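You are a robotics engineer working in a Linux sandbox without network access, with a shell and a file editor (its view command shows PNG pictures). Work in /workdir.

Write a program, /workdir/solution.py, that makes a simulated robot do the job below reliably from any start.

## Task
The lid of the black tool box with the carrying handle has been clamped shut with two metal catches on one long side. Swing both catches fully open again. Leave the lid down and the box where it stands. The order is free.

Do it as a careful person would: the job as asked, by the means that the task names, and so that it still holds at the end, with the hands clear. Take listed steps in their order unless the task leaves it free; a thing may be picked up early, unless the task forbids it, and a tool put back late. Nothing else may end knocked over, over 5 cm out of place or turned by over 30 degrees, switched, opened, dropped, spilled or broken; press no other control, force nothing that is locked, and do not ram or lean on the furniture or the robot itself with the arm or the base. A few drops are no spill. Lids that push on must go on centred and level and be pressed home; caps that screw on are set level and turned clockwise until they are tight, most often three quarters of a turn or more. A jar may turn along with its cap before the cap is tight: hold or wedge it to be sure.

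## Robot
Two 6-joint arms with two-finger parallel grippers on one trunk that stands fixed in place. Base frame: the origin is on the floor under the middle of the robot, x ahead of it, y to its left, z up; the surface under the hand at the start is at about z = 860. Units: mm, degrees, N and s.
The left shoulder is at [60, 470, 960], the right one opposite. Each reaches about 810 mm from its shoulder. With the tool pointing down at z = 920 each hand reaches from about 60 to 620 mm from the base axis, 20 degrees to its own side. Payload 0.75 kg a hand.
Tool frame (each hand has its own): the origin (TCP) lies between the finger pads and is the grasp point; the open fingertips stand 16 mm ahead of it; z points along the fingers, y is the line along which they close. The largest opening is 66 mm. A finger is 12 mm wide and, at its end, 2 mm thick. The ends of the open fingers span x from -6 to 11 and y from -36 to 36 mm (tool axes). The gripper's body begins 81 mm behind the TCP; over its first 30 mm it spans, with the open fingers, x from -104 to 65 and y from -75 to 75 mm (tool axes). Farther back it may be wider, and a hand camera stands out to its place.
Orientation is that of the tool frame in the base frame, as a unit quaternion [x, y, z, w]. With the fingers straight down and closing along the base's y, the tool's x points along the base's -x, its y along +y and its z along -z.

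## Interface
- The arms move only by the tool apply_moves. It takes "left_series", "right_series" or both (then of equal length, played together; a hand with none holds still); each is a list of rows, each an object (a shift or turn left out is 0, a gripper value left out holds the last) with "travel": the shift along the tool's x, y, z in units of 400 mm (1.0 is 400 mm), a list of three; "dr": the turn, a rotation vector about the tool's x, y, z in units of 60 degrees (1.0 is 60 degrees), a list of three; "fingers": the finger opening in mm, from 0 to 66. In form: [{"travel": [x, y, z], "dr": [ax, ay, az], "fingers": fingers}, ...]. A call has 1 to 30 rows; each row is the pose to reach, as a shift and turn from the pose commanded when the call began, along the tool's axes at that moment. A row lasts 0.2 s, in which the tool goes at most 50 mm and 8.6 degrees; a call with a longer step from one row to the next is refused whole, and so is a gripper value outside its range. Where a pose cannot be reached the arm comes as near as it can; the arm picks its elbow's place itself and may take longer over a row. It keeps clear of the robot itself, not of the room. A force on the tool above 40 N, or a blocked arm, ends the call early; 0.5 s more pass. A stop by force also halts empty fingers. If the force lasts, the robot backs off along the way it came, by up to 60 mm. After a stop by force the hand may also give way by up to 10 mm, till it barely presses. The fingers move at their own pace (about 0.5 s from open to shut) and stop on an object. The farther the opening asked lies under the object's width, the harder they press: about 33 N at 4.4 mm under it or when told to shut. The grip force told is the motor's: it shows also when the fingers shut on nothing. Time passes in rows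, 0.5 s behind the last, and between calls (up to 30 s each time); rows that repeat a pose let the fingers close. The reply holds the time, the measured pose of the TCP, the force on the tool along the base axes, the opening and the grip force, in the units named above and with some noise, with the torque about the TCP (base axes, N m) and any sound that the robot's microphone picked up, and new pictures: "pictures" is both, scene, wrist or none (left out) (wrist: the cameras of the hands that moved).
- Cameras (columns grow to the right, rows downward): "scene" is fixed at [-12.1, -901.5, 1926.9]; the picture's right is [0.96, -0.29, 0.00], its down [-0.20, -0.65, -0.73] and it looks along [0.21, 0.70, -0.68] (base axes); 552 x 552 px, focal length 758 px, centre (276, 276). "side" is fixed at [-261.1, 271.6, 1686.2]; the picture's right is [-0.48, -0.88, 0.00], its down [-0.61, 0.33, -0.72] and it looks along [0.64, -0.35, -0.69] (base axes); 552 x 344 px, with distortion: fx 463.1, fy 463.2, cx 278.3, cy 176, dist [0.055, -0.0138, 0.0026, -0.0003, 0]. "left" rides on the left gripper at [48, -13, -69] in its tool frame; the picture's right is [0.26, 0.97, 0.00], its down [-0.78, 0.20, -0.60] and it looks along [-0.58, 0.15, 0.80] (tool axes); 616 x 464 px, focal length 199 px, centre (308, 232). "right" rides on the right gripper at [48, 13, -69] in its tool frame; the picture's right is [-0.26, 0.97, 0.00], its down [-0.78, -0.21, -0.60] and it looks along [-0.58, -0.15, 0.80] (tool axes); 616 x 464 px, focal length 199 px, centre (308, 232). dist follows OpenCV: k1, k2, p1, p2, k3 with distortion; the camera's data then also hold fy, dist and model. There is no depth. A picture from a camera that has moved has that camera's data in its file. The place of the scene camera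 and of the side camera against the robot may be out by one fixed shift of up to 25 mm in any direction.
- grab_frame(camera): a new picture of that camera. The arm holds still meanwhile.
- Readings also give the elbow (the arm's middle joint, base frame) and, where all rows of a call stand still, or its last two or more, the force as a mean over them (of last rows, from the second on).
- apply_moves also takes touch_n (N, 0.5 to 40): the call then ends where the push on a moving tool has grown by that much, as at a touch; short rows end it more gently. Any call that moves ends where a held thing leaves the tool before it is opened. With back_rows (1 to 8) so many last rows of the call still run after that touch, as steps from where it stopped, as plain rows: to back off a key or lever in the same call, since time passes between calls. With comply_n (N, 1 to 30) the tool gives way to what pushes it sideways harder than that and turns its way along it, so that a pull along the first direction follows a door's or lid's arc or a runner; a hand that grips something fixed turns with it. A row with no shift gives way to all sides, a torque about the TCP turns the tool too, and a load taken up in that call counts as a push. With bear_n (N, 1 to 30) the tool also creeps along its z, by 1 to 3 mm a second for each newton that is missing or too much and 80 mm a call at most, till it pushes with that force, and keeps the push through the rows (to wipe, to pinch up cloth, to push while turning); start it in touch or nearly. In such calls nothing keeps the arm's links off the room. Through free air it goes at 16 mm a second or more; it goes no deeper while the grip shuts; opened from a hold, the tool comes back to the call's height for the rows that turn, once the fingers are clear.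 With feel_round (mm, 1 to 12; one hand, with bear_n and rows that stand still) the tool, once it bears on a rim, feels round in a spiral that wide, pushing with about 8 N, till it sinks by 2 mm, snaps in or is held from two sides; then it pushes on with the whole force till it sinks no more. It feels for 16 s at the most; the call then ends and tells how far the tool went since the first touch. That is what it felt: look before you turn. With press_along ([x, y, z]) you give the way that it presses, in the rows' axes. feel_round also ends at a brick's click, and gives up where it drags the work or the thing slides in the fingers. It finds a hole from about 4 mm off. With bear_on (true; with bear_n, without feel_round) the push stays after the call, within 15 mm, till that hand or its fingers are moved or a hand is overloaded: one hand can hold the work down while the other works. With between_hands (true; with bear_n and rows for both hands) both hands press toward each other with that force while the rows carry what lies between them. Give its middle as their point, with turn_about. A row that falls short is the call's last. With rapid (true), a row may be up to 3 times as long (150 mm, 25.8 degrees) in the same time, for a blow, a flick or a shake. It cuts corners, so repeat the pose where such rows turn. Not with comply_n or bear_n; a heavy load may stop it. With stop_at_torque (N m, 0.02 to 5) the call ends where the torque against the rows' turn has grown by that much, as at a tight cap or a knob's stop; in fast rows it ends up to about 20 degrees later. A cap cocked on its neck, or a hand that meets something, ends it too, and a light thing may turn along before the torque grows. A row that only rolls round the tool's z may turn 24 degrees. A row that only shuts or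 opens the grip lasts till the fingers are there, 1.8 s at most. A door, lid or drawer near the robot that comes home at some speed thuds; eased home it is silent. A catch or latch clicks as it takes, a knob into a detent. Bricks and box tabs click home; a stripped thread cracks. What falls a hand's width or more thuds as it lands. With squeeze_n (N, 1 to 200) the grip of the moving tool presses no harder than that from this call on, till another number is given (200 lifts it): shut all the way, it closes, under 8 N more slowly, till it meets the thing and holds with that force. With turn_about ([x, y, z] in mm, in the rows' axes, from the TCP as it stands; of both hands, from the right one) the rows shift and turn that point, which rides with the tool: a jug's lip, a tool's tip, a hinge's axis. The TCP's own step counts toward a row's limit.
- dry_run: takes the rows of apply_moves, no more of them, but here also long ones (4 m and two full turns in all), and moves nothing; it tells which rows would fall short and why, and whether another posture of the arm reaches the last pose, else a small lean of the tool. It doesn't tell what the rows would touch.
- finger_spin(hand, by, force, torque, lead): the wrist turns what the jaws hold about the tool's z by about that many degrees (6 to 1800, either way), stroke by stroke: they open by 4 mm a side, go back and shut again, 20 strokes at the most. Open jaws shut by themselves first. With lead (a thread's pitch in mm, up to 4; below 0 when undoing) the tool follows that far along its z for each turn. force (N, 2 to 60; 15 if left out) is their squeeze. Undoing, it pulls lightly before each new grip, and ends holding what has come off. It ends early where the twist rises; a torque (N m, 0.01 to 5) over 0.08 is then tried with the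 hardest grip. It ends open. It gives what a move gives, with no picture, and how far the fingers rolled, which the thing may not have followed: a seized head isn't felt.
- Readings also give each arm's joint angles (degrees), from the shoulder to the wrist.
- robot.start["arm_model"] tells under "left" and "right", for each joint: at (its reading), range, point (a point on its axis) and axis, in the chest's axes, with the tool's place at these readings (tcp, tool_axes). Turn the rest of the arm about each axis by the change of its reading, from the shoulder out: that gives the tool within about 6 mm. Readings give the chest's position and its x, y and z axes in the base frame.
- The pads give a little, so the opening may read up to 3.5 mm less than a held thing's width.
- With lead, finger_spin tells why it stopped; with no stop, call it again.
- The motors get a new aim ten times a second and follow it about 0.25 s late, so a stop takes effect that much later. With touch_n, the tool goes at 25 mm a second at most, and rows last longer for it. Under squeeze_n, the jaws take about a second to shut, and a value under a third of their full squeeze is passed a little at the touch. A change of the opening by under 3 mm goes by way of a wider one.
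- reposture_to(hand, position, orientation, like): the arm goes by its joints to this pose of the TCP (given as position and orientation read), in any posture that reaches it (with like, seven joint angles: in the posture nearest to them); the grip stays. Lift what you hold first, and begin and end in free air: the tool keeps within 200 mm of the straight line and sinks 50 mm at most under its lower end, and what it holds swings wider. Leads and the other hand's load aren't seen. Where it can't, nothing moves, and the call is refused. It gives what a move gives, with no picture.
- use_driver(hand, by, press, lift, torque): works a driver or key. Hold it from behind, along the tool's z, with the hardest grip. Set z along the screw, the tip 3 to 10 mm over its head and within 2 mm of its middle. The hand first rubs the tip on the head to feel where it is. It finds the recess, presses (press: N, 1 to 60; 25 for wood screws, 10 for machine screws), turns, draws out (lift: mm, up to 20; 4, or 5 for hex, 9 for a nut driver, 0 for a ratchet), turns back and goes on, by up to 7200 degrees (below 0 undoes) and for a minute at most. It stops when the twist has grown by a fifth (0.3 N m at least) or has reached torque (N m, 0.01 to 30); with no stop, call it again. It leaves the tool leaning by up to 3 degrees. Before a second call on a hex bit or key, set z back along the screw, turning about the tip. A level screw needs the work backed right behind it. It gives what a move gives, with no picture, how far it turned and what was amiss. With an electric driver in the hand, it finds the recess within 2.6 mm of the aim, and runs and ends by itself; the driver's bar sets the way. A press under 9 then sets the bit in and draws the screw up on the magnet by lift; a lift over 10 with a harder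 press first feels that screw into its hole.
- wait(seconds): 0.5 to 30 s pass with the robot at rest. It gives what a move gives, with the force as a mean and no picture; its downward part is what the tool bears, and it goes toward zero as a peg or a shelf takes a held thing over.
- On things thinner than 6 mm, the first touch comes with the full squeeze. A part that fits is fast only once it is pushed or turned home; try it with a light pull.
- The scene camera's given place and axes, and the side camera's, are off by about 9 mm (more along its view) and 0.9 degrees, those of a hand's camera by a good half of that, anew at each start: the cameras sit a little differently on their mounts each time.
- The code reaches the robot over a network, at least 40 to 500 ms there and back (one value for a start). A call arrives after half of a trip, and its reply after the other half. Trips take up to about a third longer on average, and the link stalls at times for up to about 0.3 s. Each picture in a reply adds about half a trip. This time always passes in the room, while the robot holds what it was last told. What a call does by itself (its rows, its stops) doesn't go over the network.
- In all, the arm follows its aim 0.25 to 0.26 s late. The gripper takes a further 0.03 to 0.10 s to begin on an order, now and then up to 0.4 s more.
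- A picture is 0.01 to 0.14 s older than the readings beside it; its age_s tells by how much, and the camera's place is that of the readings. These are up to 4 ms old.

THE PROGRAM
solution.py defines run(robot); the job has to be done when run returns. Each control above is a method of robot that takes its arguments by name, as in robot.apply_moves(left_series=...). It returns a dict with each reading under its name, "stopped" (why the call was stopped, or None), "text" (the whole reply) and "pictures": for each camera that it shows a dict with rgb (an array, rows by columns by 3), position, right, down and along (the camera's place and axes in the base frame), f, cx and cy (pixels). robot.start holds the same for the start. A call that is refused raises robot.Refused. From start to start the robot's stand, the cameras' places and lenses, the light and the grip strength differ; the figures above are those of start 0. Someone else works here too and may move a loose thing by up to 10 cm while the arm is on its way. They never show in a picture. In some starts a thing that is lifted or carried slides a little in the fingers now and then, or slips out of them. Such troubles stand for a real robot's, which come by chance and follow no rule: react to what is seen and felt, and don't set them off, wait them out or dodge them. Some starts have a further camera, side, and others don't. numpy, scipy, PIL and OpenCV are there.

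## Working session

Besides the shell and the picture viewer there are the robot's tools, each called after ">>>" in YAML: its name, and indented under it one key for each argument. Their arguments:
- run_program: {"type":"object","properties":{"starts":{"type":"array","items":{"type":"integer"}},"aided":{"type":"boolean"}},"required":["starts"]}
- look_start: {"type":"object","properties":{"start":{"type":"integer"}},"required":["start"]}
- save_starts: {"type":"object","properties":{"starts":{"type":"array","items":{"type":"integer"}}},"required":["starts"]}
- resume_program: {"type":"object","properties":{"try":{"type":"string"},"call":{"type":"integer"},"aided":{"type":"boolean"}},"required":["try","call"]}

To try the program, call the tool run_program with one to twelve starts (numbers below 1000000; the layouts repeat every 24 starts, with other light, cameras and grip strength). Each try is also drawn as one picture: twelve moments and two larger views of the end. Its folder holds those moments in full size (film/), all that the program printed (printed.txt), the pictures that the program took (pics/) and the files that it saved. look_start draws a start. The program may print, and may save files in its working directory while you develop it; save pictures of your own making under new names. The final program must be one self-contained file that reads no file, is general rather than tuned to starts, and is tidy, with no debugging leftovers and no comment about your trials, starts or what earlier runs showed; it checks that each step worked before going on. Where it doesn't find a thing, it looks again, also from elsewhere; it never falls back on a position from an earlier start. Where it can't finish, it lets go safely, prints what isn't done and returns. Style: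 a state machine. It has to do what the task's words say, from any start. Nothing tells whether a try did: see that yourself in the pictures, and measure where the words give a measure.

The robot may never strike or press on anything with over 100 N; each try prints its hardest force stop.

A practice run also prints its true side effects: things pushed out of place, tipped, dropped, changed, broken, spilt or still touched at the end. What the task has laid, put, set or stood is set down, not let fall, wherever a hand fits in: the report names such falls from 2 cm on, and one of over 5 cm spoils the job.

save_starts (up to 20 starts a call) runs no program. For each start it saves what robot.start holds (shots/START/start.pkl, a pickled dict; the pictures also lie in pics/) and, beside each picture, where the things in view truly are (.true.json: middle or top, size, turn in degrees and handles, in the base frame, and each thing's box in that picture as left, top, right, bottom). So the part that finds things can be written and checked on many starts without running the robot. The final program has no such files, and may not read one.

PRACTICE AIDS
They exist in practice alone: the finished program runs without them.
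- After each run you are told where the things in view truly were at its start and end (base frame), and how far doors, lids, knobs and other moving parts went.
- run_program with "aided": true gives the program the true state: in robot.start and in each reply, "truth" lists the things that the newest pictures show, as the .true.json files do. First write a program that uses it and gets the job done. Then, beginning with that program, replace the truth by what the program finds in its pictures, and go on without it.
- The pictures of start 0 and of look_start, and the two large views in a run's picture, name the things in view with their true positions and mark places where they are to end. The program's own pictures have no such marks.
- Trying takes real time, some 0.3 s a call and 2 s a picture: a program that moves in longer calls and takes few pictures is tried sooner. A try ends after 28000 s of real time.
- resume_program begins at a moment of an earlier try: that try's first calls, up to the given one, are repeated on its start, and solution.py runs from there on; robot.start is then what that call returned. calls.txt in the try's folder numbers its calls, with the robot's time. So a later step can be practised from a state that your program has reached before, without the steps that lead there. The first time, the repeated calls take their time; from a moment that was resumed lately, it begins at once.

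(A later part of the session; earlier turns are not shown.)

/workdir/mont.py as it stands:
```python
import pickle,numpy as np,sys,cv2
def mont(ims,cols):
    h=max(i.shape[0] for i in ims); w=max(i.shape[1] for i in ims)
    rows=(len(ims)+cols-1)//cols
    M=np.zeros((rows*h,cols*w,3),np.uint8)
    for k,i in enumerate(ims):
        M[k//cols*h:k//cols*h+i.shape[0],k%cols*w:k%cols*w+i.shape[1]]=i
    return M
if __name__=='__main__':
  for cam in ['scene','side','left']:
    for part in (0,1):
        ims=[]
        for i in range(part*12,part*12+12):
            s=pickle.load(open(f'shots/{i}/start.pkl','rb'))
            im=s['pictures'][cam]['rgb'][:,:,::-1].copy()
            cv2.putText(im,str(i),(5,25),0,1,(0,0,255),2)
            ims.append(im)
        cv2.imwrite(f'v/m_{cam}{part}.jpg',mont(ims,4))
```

View /workdir/v/m_left0.jpg

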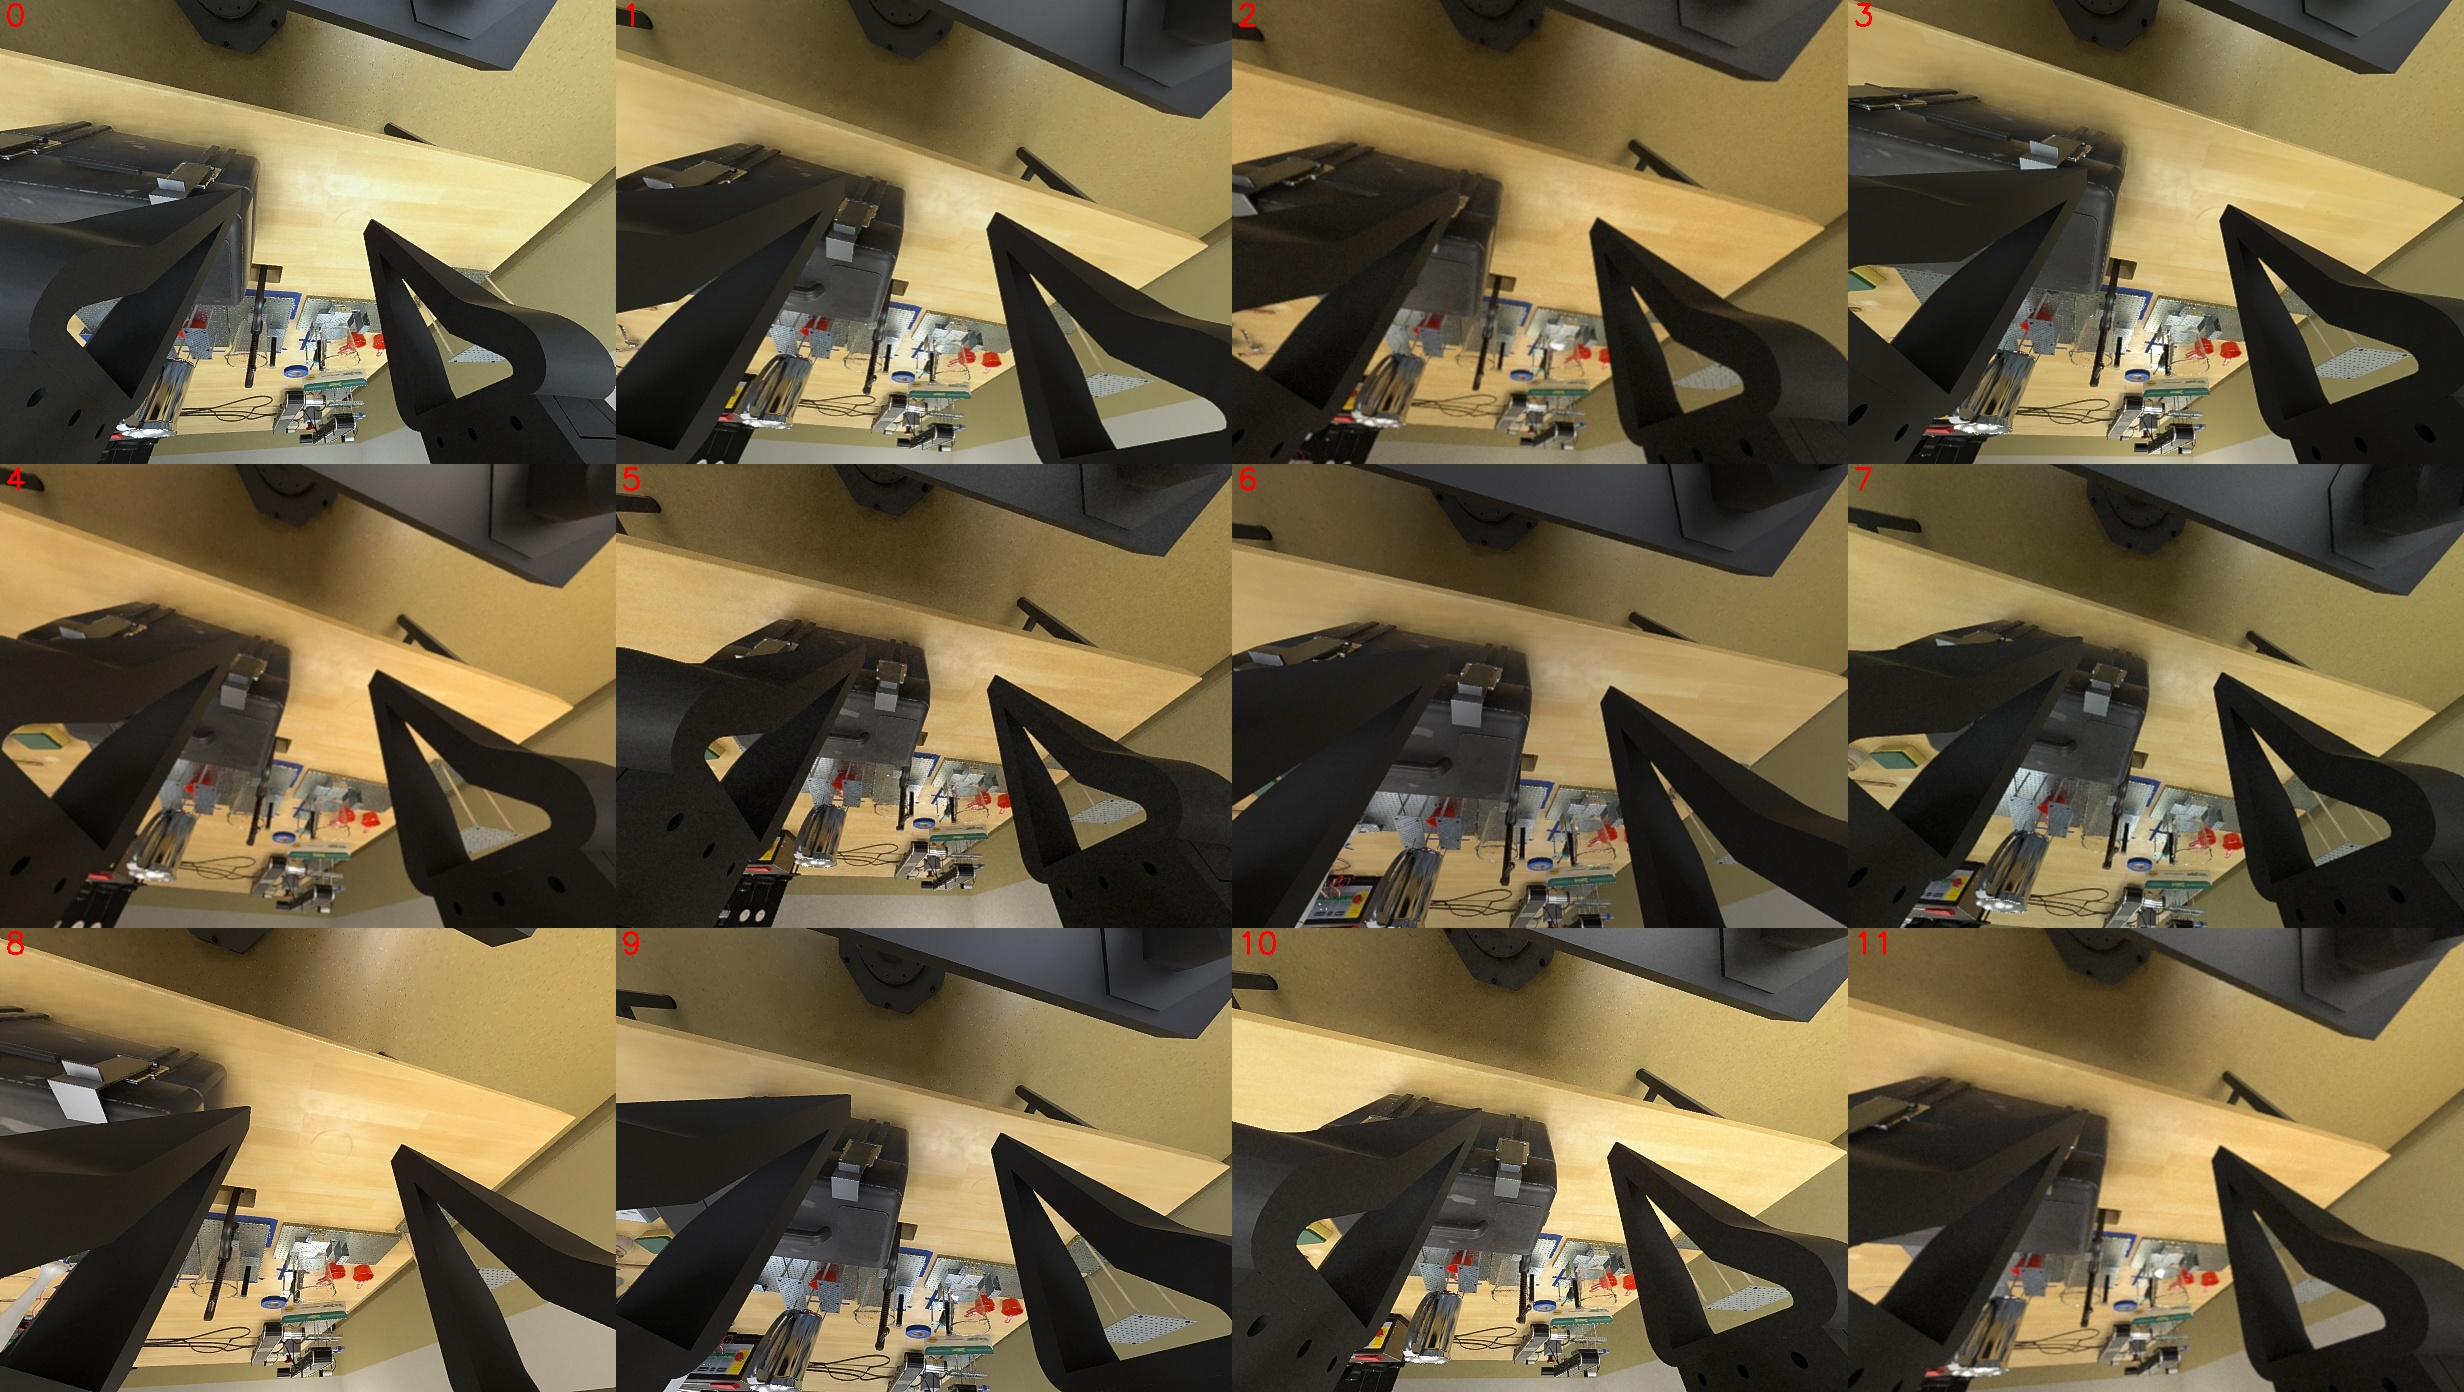

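```bash
cd /workdir && cat > zoom.py <<'E'
import pickle,numpy as np,json,cv2
from mont import mont
ims=[]
for i,cam in [(8,'left'),(7,'scene'),(11,'scene'),(18,'scene'),(20,'scene'),(16,'scene'),(6,'left'),(0,'left'),(3,'left'),(1,'right'),(21,'scene'),(18,'right')]:
    s=pickle.load(open(f'shots/{i}/start.pkl','rb'))
    im=s['pictures'][cam]['rgb'][:,:,::-1]
    th=[t for t in json.load(open(f'shots/{i}/pics/000_{cam}.true.json'))['things'] if 'catch' in t['name'] and 'box' in t]
    t=[t for t in th if t['name'].startswith('left' if cam=='left' else 'right')][0]
    b=t['box']; cx=(b[0]+b[2])//2; cy=(b[1]+b[3])//2; r=int(max(b[2]-b[0],b[3]-b[1])*0.7)
    c=cv2.getRectSubPix(np.ascontiguousarray(im),(2*r,2*r),(cx,cy))
    c=cv2.resize(c,(400,400),interpolation=cv2.INTER_CUBIC)
    c=(255*(c/255.)**0.6).astype(np.uint8)
    ims.append(c)
cv2.imwrite('v/z.jpg',mont(ims,4))
from scipy.spatial.transform import Rotation as R
for i in range(24):
    s=pickle.load(open(f'shots/{i}/start.pkl','rb'))
    for h in ('left','right'):
        Rm=R.from_quat(s[h+'_orientation']).as_matrix(); p=s['pictures'][h]
        print(i,h,np.round(Rm.T@(p['position']-s[h+'_position']),1),np.round(Rm.T@p['along'],3),np.round(Rm.T@p['right'],3),end=' | ')
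    print()
E
python3 zoom.py
```

```text
0 left [ 47.6 -13.5 -68.8] [-0.578  0.152  0.802] [0.256 0.967 0.001] | 0 right [ 47.8  11.8 -68.8] [-0.578 -0.154  0.802] [-0.256  0.967  0.001] | 
1 left [ 47.2 -13.9 -68.7] [-0.578  0.15   0.802] [0.255 0.967 0.003] | 1 right [ 47.3  11.7 -68.5] [-0.577 -0.154  0.802] [-0.257  0.967  0.001] | 
2 left [ 47.8 -11.7 -68.9] [-0.576  0.154  0.803] [ 0.257  0.966 -0.   ] | 2 right [ 48.1  13.6 -68.8] [-0.577 -0.151  0.803] [-0.255  0.967 -0.002] | 
3 left [ 49.1 -12.9 -68.6] [-0.577  0.152  0.802] [0.257 0.967 0.001] | 3 right [ 48.6  12.5 -68.9] [-0.577 -0.153  0.803] [-0.255  0.967  0.   ] | 
4 left [ 48.4 -13.2 -69.1] [-0.575  0.154  0.803] [ 0.256  0.967 -0.002] | 4 right [ 48.1  12.  -68.9] [-0.577 -0.153  0.802] [-0.256  0.967  0.   ] | 
5 left [ 48.6 -11.7 -68.7] [-0.577  0.154  0.802] [ 0.257  0.966 -0.   ] | 5 right [ 48.2  12.9 -68.8] [-0.576 -0.152  0.803] [-0.256  0.967 -0.   ] | 
6 left [ 48.5 -13.7 -68.6] [-0.578  0.151  0.802] [0.255 0.967 0.001] | 6 right [ 47.9  11.6 -68.8] [-0.578 -0.155  0.802] [-0.258  0.966  0.001] | 
7 left [ 47.2 -13.1 -68.5] [-0.58   0.152  0.8  ] [0.255 0.967 0.001] | 7 right [ 47.1  12.4 -68.9] [-0.578 -0.153  0.801] [-0.257  0.967 -0.001] | 
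8 left [ 47.9 -11.3 -69. ] [-0.577  0.153  0.802] [ 0.255  0.967 -0.   ] | 8 right [ 48.1  13.6 -68.8] [-0.575 -0.151  0.804] [-0.255  0.967 -0.   ] | 
9 left [ 47.9 -11.9 -68.6] [-0.576  0.154  0.803] [ 0.258  0.966 -0.   ] | 9 right [ 47.5  13.6 -69. ] [-0.576 -0.151  0.804] [-0.254  0.967  0.   ] | 
10 left [ 48.4 -12.  -68.7] [-0.577  0.155  0.802] [ 0.257  0.966 -0.002] | 10 right [ 47.9  13.6 -69.1] [-0.576 -0.152  0.803] [-0.256  0.967 -0.001] | 
11 left [ 46.6 -12.1 -68.7] [-0.575  0.153  0.804] [ 0.257  0.967 -0.   ] | 11 right [ 46.9  13.1 -68.8] [-0.576 -0.153  0.803] [-0.256  0.967  0.001] | 
12 left [ 46.6 -12.8 -68.7] [-0.578  0.152  0.802] [ 0.254  0.967 -0.   ] | 12 right [ 46.9  12.8 -68.8] [-0.577 -0.153  0.802] [-0.258  0.966 -0.001] | 
13 left [ 48.  -14.  -68.9] [-0.577  0.152  0.802] [0.256 0.967 0.   ] | 13 right [ 47.8  11.9 -68.9] [-0.577 -0.155  0.802] [-0.256  0.967  0.002] | 
14 left [ 47.8 -11.7 -68.4] [-0.576  0.154  0.803] [ 0.257  0.966 -0.001] | 14 right [ 47.8  13.4 -68.9] [-0.576 -0.153  0.803] [-0.256  0.967  0.   ] | 
15 left [ 46.9 -11.7 -68.7] [-0.578  0.152  0.802] [0.256 0.967 0.001] | 15 right [ 47.5  12.9 -68.7] [-0.578 -0.152  0.802] [-0.255  0.967 -0.001] | 
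16 left [ 47.5 -14.1 -68.7] [-0.577  0.153  0.802] [0.258 0.966 0.001] | 16 right [ 47.7  11.6 -68.8] [-0.578 -0.152  0.802] [-0.254  0.967 -0.   ] | 
17 left [ 46.8 -12.5 -68.6] [-0.579  0.151  0.801] [0.254 0.967 0.002] | 17 right [ 45.8  12.2 -67.3] [-0.577 -0.153  0.802] [-0.256  0.967  0.001] | 
18 left [ 48.6 -13.4 -68.7] [-0.575  0.153  0.803] [ 0.256  0.967 -0.001] | 18 right [ 48.8  12.1 -68.8] [-0.578 -0.153  0.802] [-0.256  0.967 -0.   ] | 
19 left [ 48.9 -13.4 -68.8] [-0.576  0.155  0.803] [ 0.255  0.967 -0.004] | 19 right [ 48.8  12.2 -68.9] [-0.578 -0.151  0.802] [-0.256  0.967 -0.002] | 
20 left [ 47.1 -11.5 -68.8] [-0.575  0.152  0.804] [0.257 0.966 0.001] | 20 right [ 47.2  13.5 -68.9] [-0.576 -0.155  0.803] [-0.256  0.967  0.003] | 
21 left [ 46.8 -12.4 -68.9] [-0.577  0.151  0.803] [0.256 0.967 0.002] | 21 right [ 47.1  12.9 -68.9] [-0.577 -0.152  0.802] [-0.255  0.967 -0.   ] | 
22 left [ 46.7 -12.8 -69. ] [-0.577  0.152  0.803] [0.255 0.967 0.   ] | 22 right [ 47.2  12.4 -69.1] [-0.577 -0.154  0.802] [-0.257  0.966  0.   ] | 
23 left [ 46.7 -12.6 -68.7] [-0.578  0.152  0.802] [0.256 0.967 0.001] | 23 right [ 47.1  12.5 -69.2] [-0.577 -0.154  0.802] [-0.256  0.967  0.001] | 
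```

View /workdir/v/z.jpg

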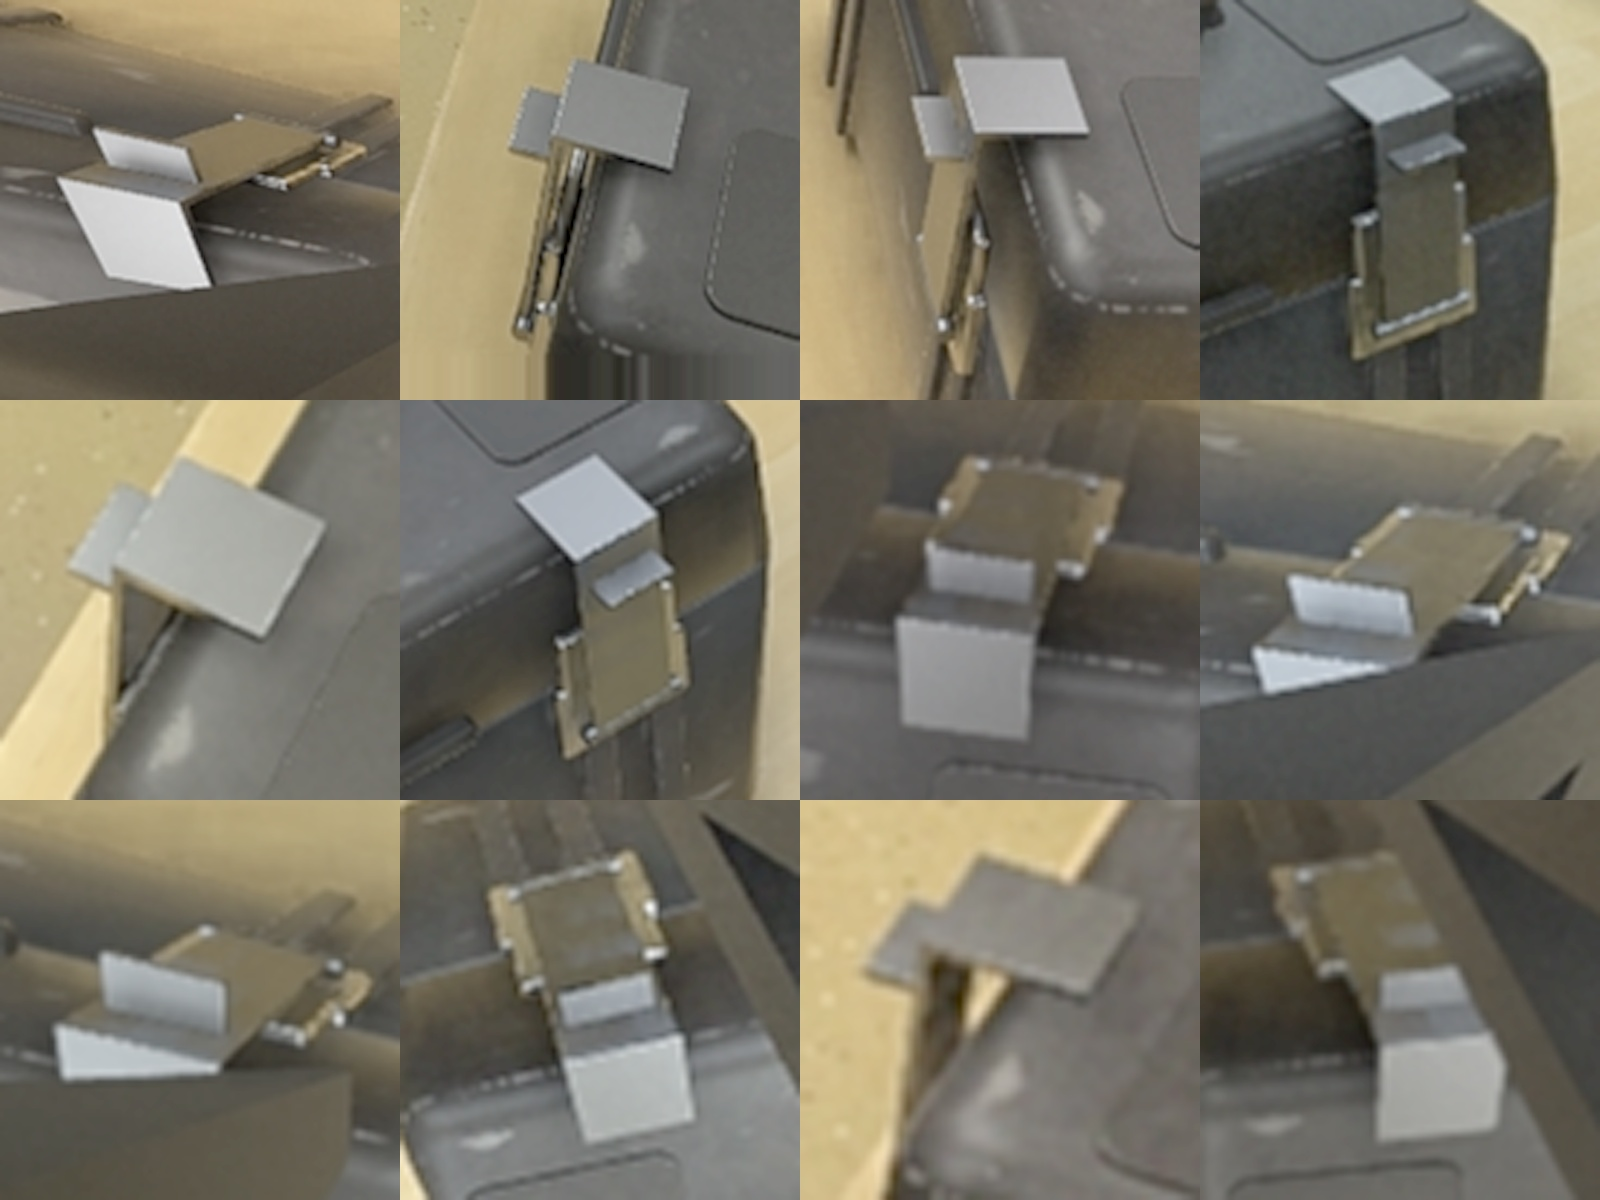

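```bash
cd /workdir && mkdir -p dev && cat > dev/base.py <<'E'
import numpy as np, pickle
from scipy.spatial.transform import Rotation as Rot
np.set_printoptions(precision=1,suppress=True,linewidth=200)
LOG=[]
def tool(lean,yaw=0,roll=0):
    R0=np.diag([-1.,1,-1])
    return Rot.from_euler('z',yaw,degrees=True).as_matrix()@Rot.from_euler('x',roll,degrees=True).as_matrix()@Rot.from_euler('y',-lean,degrees=True).as_matrix()@R0
class Hand:
    def __init__(s,robot,side):
        s.robot=robot; s.side=side; s.r=robot.start
        s.p=s.pos(); s.R=s.rot()
    def pos(s): return np.array(s.r[s.side+'_position'],float)
    def rot(s): return Rot.from_quat(s.r[s.side+'_orientation']).as_matrix()
    def force(s): return np.array(s.r[s.side+'_ft_force'],float)
    def play(s,poses,fingers=None,tag='',**kw):
        rows=[]
        for p,R in poses:
            row={'travel':(s.R.T@(p-s.p)/400).tolist(),'dr':(Rot.from_matrix(s.R.T@R).as_rotvec(degrees=True)/60).tolist()}
            if fingers is not None: row['fingers']=fingers
            rows.append(row)
        off=s.p-s.pos()
        s.r=s.robot.apply_moves(**{s.side+'_series':rows},**kw)
        s.p,s.R=np.array(poses[-1][0],float),poses[-1][1]
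        r=s.r
        print(tag,'t',r['t'],'cmd',s.p,'err',s.pos()-s.p,'rerr',Rot.from_matrix(s.rot()@s.R.T).as_rotvec(degrees=True),'F',s.force(),'w',r[s.side+'_gripper_width'],r[s.side+'_gripper_force'],'stop',r['stopped'],{k:v for k,v in r.items() if 'sound' in k or 'hear' in k})
        if r['stopped']:
            print(r['text'])
            s.p=s.pos()+off
        if r.get('pictures'):
            print('     ',[(t['name'],t.get('now'),t.get('pivot',t['centre']),t.get('yaw'),t.get('tilt')) for t in r.get('truth',[]) if 'catch' in t['name'] or 'box' in t['name']])
        LOG.append(dict(tag=tag,side=s.side,cmd=(s.p,s.R),r=dict(r)))
        return r
    def go(s,p,R=None,fingers=None,step=35,hold=0,**kw):
        p=np.array(p,float); R=s.R if R is None else R
        rv=Rot.from_matrix(s.R.T@R).as_rotvec()
        n=int(max(1,np.ceil(np.linalg.norm(p-s.p)/step),np.ceil(np.degrees(np.linalg.norm(rv))/7)))
        poses=[(s.p+(p-s.p)*k/n,s.R@Rot.from_rotvec(rv*k/n).as_matrix()) for k in range(1,n+1)]
        return s.play(poses+[poses[-1]]*hold,fingers,**kw)
def save():
    pickle.dump(LOG,open('log.pkl','wb'))
E
cat dev/base.py > solution.py; cat >> solution.py <<'E'
def run(robot):
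    print(robot.start.keys()); print(robot.start['truth'])
    T={t['name']:t for t in robot.start['truth']}
    P=np.array(T['left catch']['pivot'])
    h=Hand(robot,'left')
    try:
        r=h.go(P+[-60,-84,200],tool(10),hold=2,pictures='wrist',tag='mid'); print(r['text'])
        h.go(P+[-60,-84,200],tool(10),fingers=0,hold=2,pictures='wrist',tag='midshut')
        h.go(P+[-20,-84,220],tool(40),fingers=0,hold=2,pictures='wrist',tag='mid40shut')
        h.go(P+[-20,-84,220],tool(40),fingers=66,hold=2,pictures='wrist',tag='mid40')
        h.go(P+[-60,-84,150],tool(50),hold=2,pictures='wrist',tag='mid50')
        h.go(P+[-20,0,150],tool(0),hold=2,pictures='wrist',tag='a0')
        h.go(P+[20,0,120],tool(0),hold=2,pictures='wrist',tag='a1')
        h.go(P+[-10,40,120],tool(10,-60),hold=2,pictures='wrist',tag='s1')
        h.go(P+[-30,80,120],tool(45,-70),hold=2,pictures='wrist',tag='s2')
        h.go(P+[-30,110,70],tool(45,-70),hold=2,pictures='wrist',tag='s3')
        h.go(P+[-60,80,120],tool(45,-70),tag='s2')
        h.go(P+[-40,0,120],tool(30),hold=2,pictures='wrist',tag='b0')
        h.go(P+[-40,0,80],tool(45),hold=2,pictures='wrist',tag='b1')
        h.go(P+[-25,0,90],tool(30),hold=2,pictures='both',tag='b2')
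        h.go(P+[-60,0,150],tool(30),tag='end')
    finally:
        save()
E
```

```text
(no output)
```

>>> run_program:
  starts: [1]
  aided: true

```text
start 1: the program ran to its end; ended at 36 s after 15 calls; force stops 1, the hardest at 40 N; side effects: none; picture: runs/003_start1/film.png
truly, at the start (base frame, mm): left catch middle [406.0, 134.0, 1012.0], turned to -0.0 degrees (shut 0.0, open 110.0); right catch middle [406.0, -34.0, 1012.0], turned to -0.0 degrees (shut 0.0, open 110.0); black spares box lid middle [499.0, 50.0, 1026.0], turned to -0.0 degrees (shut 0.0, open 105.0); black spares box middle [500.0, 50.0, 921.0], turned -90.0 degrees
truly, at the end (base frame, mm): left catch middle [406.0, 134.0, 1012.0], turned to -0.0 degrees (shut 0.0, open 110.0); right catch middle [406.0, -34.0, 1012.0], turned to -0.0 degrees (shut 0.0, open 110.0); black spares box lid middle [499.0, 50.0, 1026.0], turned to -0.0 degrees (shut 0.0, open 105.0); black spares box middle [500.0, 50.0, 921.0], turned -90.0 degrees
truly, parts that move: left catch turns from 0 (shut) to 110 (open) degrees: -0 at the start, -0 to -0 on the way, -0 at the end; right catch turns from 0 (shut) to 110 (open) degrees: -0 at the start, -0 to -0 on the way, -0 at the end; black spares box lid turns from 0 (shut) to 105 (open) degrees: -0 at the start, -0 to -0 on the way, -0 at the end; upright clamp handle slides from 0 (shut) to -43 (open) mm: 0 at the start, 0 to 0 on the way, 0 at the end; upright clamp screw turns from 0 (shut) to 3700 (open) degrees: 7.3 at the start, 7.3 to 7.3 on the way, 7.3 at the end
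[500.0, 50.0, 921.0], -90.0, 0)]
s1 t 19.8 cmd [ 393.  174. 1085.] err [-11.3  31.6 -21.6] rerr [-5.5  2.2  6.6] F [12.  -9.6  4.9] w 65.8 0.1 stop None {}
      [('left catch', -0.0, [403.0, 134.0, 965.0], None, None), ('right catch', -0.0, [403.0, -34.0, 965.0], None, None), ('black spares box lid', -0.0, [591.0, 50.0, 984.0], None, None), ('black spares box', None, [500.0, 50.0, 921.0], -90.0, 0)]
s2 t 22.5 cmd [ 373.  214. 1085.] err [-16.8  30.3 -22.6] rerr [-6.2  1.9  6.4] F [12.1 -3.8  2.9] w 65.8 0.1 stop None {}
      [('left catch', -0.0, [403.0, 134.0, 965.0], None, None), ('right catch', -0.0, [403.0, -34.0, 965.0], None, None), ('black spares box lid', -0.0, [591.0, 50.0, 984.0], None, None), ('black spares box', None, [500.0, 50.0, 921.0], -90.0, 0)]
s3 t 24.4 cmd [ 373.  244. 1035.] err [-23.1  23.7 -16.8] rerr [-6.9  0.6  6.1] F [ 1.6 -0.7  5.3] w 65.8 0.1 stop None {}
      [('left catch', -0.0, [403.0, 134.0, 965.0], None, None), ('right catch', -0.0, [403.0, -34.0, 965.0], None, None), ('black spares box lid', -0.0, [591.0, 50.0, 984.0], None, None), ('black spares box', None, [500.0, 50.0, 921.0], -90.0, 0)]
s2 t 25.9 cmd [ 343.  214. 1085.] err [-16.2  29.5 -25.6] rerr [-6.4  2.   7. ] F [ 1.7 -0.7 -6.8] w 65.8 0.1 stop None {}
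b0 t 29.5 cmd [ 363.  134. 1085.] err [-9.8 32.4 -7.9] rerr [-6.3  0.8  6.4] F [-5.4 12.  -7.3] w 65.8 0.0 stop None {}
      [('left catch', -0.0, [403.0, 134.0, 965.0], None, None), ('right catch', -0.0, [403.0, -34.0, 965.0], None, None), ('black spares box lid', -0.0, [591.0, 50.0, 984.0], None, None), ('black spares box', None, [500.0, 50.0, 921.0], -90.0, 0)]
b1 t 31.6 cmd [ 363.  134. 1045.] err [-8.3 27.6 -3.7] rerr [-6.9  0.7  7. ] F [ 0.1 -1.   6.5] w 65.8 0.1 stop None {}
      [('left catch', -0.0, [403.0, 134.0, 965.0], None, None), ('right catch', -0.0, [403.0, -34.0, 965.0], None, None), ('black spares box lid', -0.0, [591.0, 50.0, 984.0], None, None), ('black spares box', None, [500.0, 50.0, 921.0], -90.0, 0)]
b2 t 33.7 cmd [ 378.  134. 1055.] err [-11.7  29.8  -7.8] rerr [-6.6  0.7  6.4] F [-8.6  9.7 -6.8] w 65.8 0.0 stop None {}
      [('left catch', -0.0, [403.0, 134.0, 965.0], None, None), ('right catch', -0.0, [403.0, -34.0, 965.0], None, None), ('black spares box lid', -0.0, [591.0, 50.0, 984.0], None, None), ('black spares box', None, [500.0, 50.0, 921.0], -90.0, 0)]
end t 35.5 cmd [ 343.  134. 1115.] err [ -5.3  31.2 -19.5] rerr [-5.2  1.4  6.8] F [ 1.3 -1.  -7.5] w 65.8 0.0 stop None {}
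```

```bash
cd /workdir/runs/003_start1 && ls . pics film && cat calls.txt | cut -c1-200 && grep -v "^      \[" printed.txt | cut -c1-400 | head -70
```

```text
.:
calls.txt
film
film.png
log.pkl
pics
printed.txt
solution.py

film:
00_0s.png
01_6s.png
02_6s.png
03_15s.png
04_20s.png
05_20s.png
06_26s.png
07_26s.png
08_32s.png
09_34s.png
10_34s.png
11_36s.png

pics:
000_left.json
000_left.png
000_right.json
000_right.png
000_scene.json
000_scene.png
000_side.json
000_side.png
001_left.json
001_left.png
002_left.json
002_left.png
003_left.json
003_left.png
005_left.json
005_left.png
006_left.json
006_left.png
007_left.json
007_left.png
009_left.json
009_left.png
010_left.json
010_left.png
012_left.json
012_left.png
013_left.json
013_left.png
016_left.json
016_left.png
017_left.json
017_left.png
019_left.json
019_left.png
019_scene.json
019_scene.png
1 1.8 s apply_moves
2 3.9 s apply_moves
3 6.4 s apply_moves
4 9.4 s apply_moves
5 11.4 s apply_moves
6 14.5 s apply_moves
7 16.5 s apply_moves
8 19.8 s apply_moves
9 22.5 s apply_moves
10 24.4 s apply_moves
11 25.9 s apply_moves
12 29.5 s apply_moves
13 31.6 s apply_moves
14 33.7 s apply_moves
15 35.5 s apply_moves
dict_keys(['stopped', 'text', 't', 'left_position', 'left_orientation', 'left_ft_force', 'left_moment', 'left_gripper_width', 'left_gripper_force', 'left_joint angles', 'left_elbow', 'right_position', 'right_orientation', 'right_ft_force', 'right_moment', 'right_gripper_width', 'right_gripper_force', 'right_joint angles', 'right_elbow', 'chest position', 'chest axes', 'truth', 'pictures', 'arm_mod
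[{'name': 'left catch', 'centre': [406.0, 134.0, 1012.0], 'handles': [[395.0, 134.0, 1029.0]], 'moves': 'turns', 'axis': [0.0, -1.0, 0.0], 'pivot': [403.0, 134.0, 965.0], 'now': -0.0, 'shut_open': [0.0, 110.0]}, {'name': 'right catch', 'centre': [406.0, -34.0, 1012.0], 'handles': [[395.0, -34.0, 1029.0]], 'moves': 'turns', 'axis': [0.0, -1.0, 0.0], 'pivot': [403.0, -34.0, 965.0], 'now': -0.0, 'shu
mid t 1.8 cmd [ 343.   50. 1165.] err [-10.3  35.3  -2.7] rerr [-0.4  1.9  0.2] F [-3.1  6.1 -1.8] w 66.0 0.0 stop None {}
t: 1.8
left_position: [332.7, 85.3, 1162.3]
left_orientation: [-0.002, 0.997, -0.003, 0.071]
left_ft_force: [-3.1, 6.1, -1.8]
left_moment: [-0.37, -0.2, -0.06]
left_gripper_width: 66.0
left_gripper_force: 0.0
left_joint angles: [57.5, 36.3, 0.0, 13.5, -8.2, 125.3, 52.6]
left_elbow: [180.9, 280.2, 1166.0]
left hand out of reach, approached as far as the arm can: row 4 (row 4: joint 5 at its end (1 is at the shoulder); short by 4.0 mm and 0.0 degrees)
right_position: [281.7, -71.1, 1135.8]
right_orientation: [0.0, 1.0, -0.005, -0.003]
right_ft_force: [-8.4, -13.7, -12.7]
right_moment: [0.36, -0.22, -0.03]
right_gripper_width: 66.0
right_gripper_force: 0.0
right_joint angles: [60.9, 27.7, 0.0, 35.1, 0.0, 117.9, 60.9]
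right_elbow: [153.0, -301.9, 1197.9]
left joints allow a turn about the tool's z of: [220.0, -120.0]
chest position: [-0.0, 0.1, 959.9]
chest axes: [[1.0, 0.0, 0.0], [0.0, 1.0, 0.0], [0.0, 0.0, 1.0]]
midshut t 3.9 cmd [ 343.   50. 1165.] err [-10.6  34.8  -3.2] rerr [-0.3  1.9  0.3] F [-2.2  3.8 -0.8] w 0.0 25.0 stop None {}
mid40shut t 6.4 cmd [ 383.   50. 1185.] err [ -7.   30.6 -14.8] rerr [0.7 2.6 0.6] F [ 11.1 -15.8  11.8] w 0.0 24.5 stop None {}
mid40 t 9.4 cmd [ 383.   50. 1185.] err [ -7.2  30.7 -14.3] rerr [0.6 2.6 0.8] F [ -7.1  13.5 -12.3] w 65.8 0.0 stop None {}
mid50 t 11.4 cmd [ 343.   50. 1115.] err [ 6.3 46.5 14.9] rerr [-4.1  1.6  4.7] F [-2.2  5.6 -6. ] w 65.8 0.0 stop stopped in row 5 (right hand): the force on the tool passed its limit at 40 N (the readings are from after the stop); the commanded pose is now the measured one {}
t: 11.4
left_position: [349.3, 96.5, 1129.9]
left_orientation: [-0.052, 0.911, -0.015, 0.409]
left_ft_force: [-2.2, 5.6, -6.0]
left_mean force: [16.97, 5.83, 22.3]
left_moment: [-0.2, -0.09, -0.31]
left_gripper_width: 65.8
left_gripper_force: 0.0
left_joint angles: [69.6, 8.2, 0.0, 79.1, -46.3, 77.6, 80.3]
left_elbow: [94.9, 374.0, 1247.9]
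right_position: [279.7, -69.9, 1124.9]
right_orientation: [-0.01, 1.0, -0.023, -0.013]
right_ft_force: [8.3, 15.0, 11.9]
right_mean force: [-10.75, -8.61, -6.68]
right_moment: [-0.45, 0.09, -0.08]
right_gripper_width: 66.0
right_gripper_force: 0.0
right_joint angles: [61.2, 28.8, 0.0, 35.4, 0.0, 118.8, 60.0]
right_elbow: [155.0, -297.1, 1193.9]
left joints allow a turn about the tool's z of: [250.0, -90.0]
chest position: [-0.1, -0.0, 959.9]
chest axes: [[1.0, 0.0, 0.0], [0.0, 1.0, 0.0], [0.0, 0.0, 1.0]]
stops so far: 1, the hardest at 40 N
stopped in row 5 (right hand): the force on the tool passed its limit at 40 N (the readings are from after the stop); the commanded pose is now the measured one
a0 t 14.5 cmd [ 383.  134. 1115.] err [-9.7 36.6 -7.2] rerr [-6.7  0.7  6.8] F [-13.4   9.7 -10.3] w 65.8 0.0 stop None {}
a1 t 16.5 cmd [ 423.  134. 1085.] err [-11.6  38.1  -7.9] rerr [-6.1  1.4  6.7] F [-14.4  10.6  -7.6] w 65.8 0.0 stop None {}
s1 t 19.8 cmd [ 393.  174. 1085.] err [-11.3  31.6 -21.6] rerr [-5.5  2.2  6.6] F [12.  -9.6  4.9] w 65.8 0.1 stop None {}
s2 t 22.5 cmd [ 373.  214. 1085.] err [-16.8  30.3 -22.6] rerr [-6.2  1.9  6.4] F [12.1 -3.8  2.9] w 65.8 0.1 stop None {}
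s3 t 24.4 cmd [ 373.  244. 1035.] err [-23.1  23.7 -16.8] rerr [-6.9  0.6  6.1] F [ 1.6 -0.7  5.3] w 65.8 0.1 stop None {}
s2 t 25.9 cmd [ 343.  214. 1085.] err [-16.2  29.5 -25.6] rerr [-6.4  2.   7. ] F [ 1.7 -0.7 -6.8] w 65.8 0.1 stop None {}
b0 t 29.5 cmd [ 363.  134. 1085.] err [-9.8 32.4 -7.9] rerr [-6.3  0.8  6.4] F [-5.4 12.  -7.3] w 65.8 0.0 stop None {}
b1 t 31.6 cmd [ 363.  134. 1045.] err [-8.3 27.6 -3.7] rerr [-6.9  0.7  7. ] F [ 0.1 -1.   6.5] w 65.8 0.1 stop None {}
b2 t 33.7 cmd [ 378.  134. 1055.] err [-11.7  29.8  -7.8] rerr [-6.6  0.7  6.4] F [-8.6  9.7 -6.8] w 65.8 0.0 stop None {}
end t 35.5 cmd [ 343.  134. 1115.] err [ -5.3  31.2 -19.5] rerr [-5.2  1.4  6.8] F [ 1.3 -1.  -7.5] w 65.8 0.0 stop None {}
```

View /workdir/runs/003_start1/film.png

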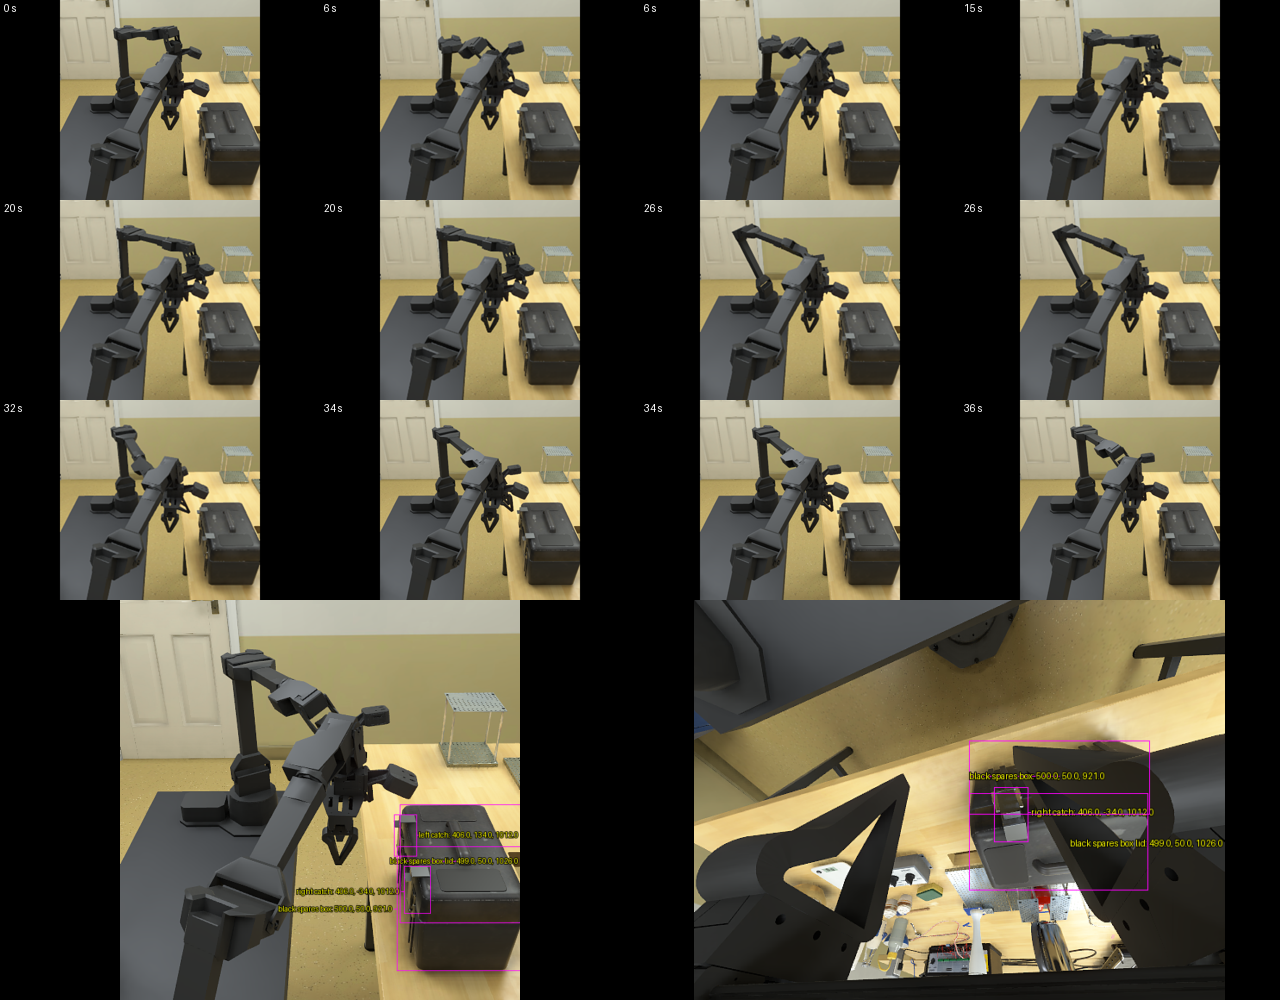

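```bash
cd /workdir && cat > showlog.py <<'E'
import pickle,sys,cv2,numpy as np
from mont import mont
L=pickle.load(open(sys.argv[1]+'/log.pkl','rb'))
cams=sys.argv[2].split(',') if len(sys.argv)>2 else ['left','right']
ims=[]
for k,e in enumerate(L):
    for c,p in (e['r'].get('pictures') or {}).items():
        if c in cams:
            im=p['rgb'][:,:,::-1].copy(); im=(255*(im/255.)**0.7).astype(np.uint8)
            cv2.putText(im,f"{k} {e['tag']}",(5,25),0,0.8,(0,0,255),2); ims.append(im)
M=mont(ims,4)
sc=float(sys.argv[3]) if len(sys.argv)>3 else 0.8
cv2.imwrite('v/log.jpg',cv2.resize(M,None,fx=sc,fy=sc,interpolation=cv2.INTER_AREA))
E
python3 showlog.py runs/003_start1
```

```text
(no output)
```

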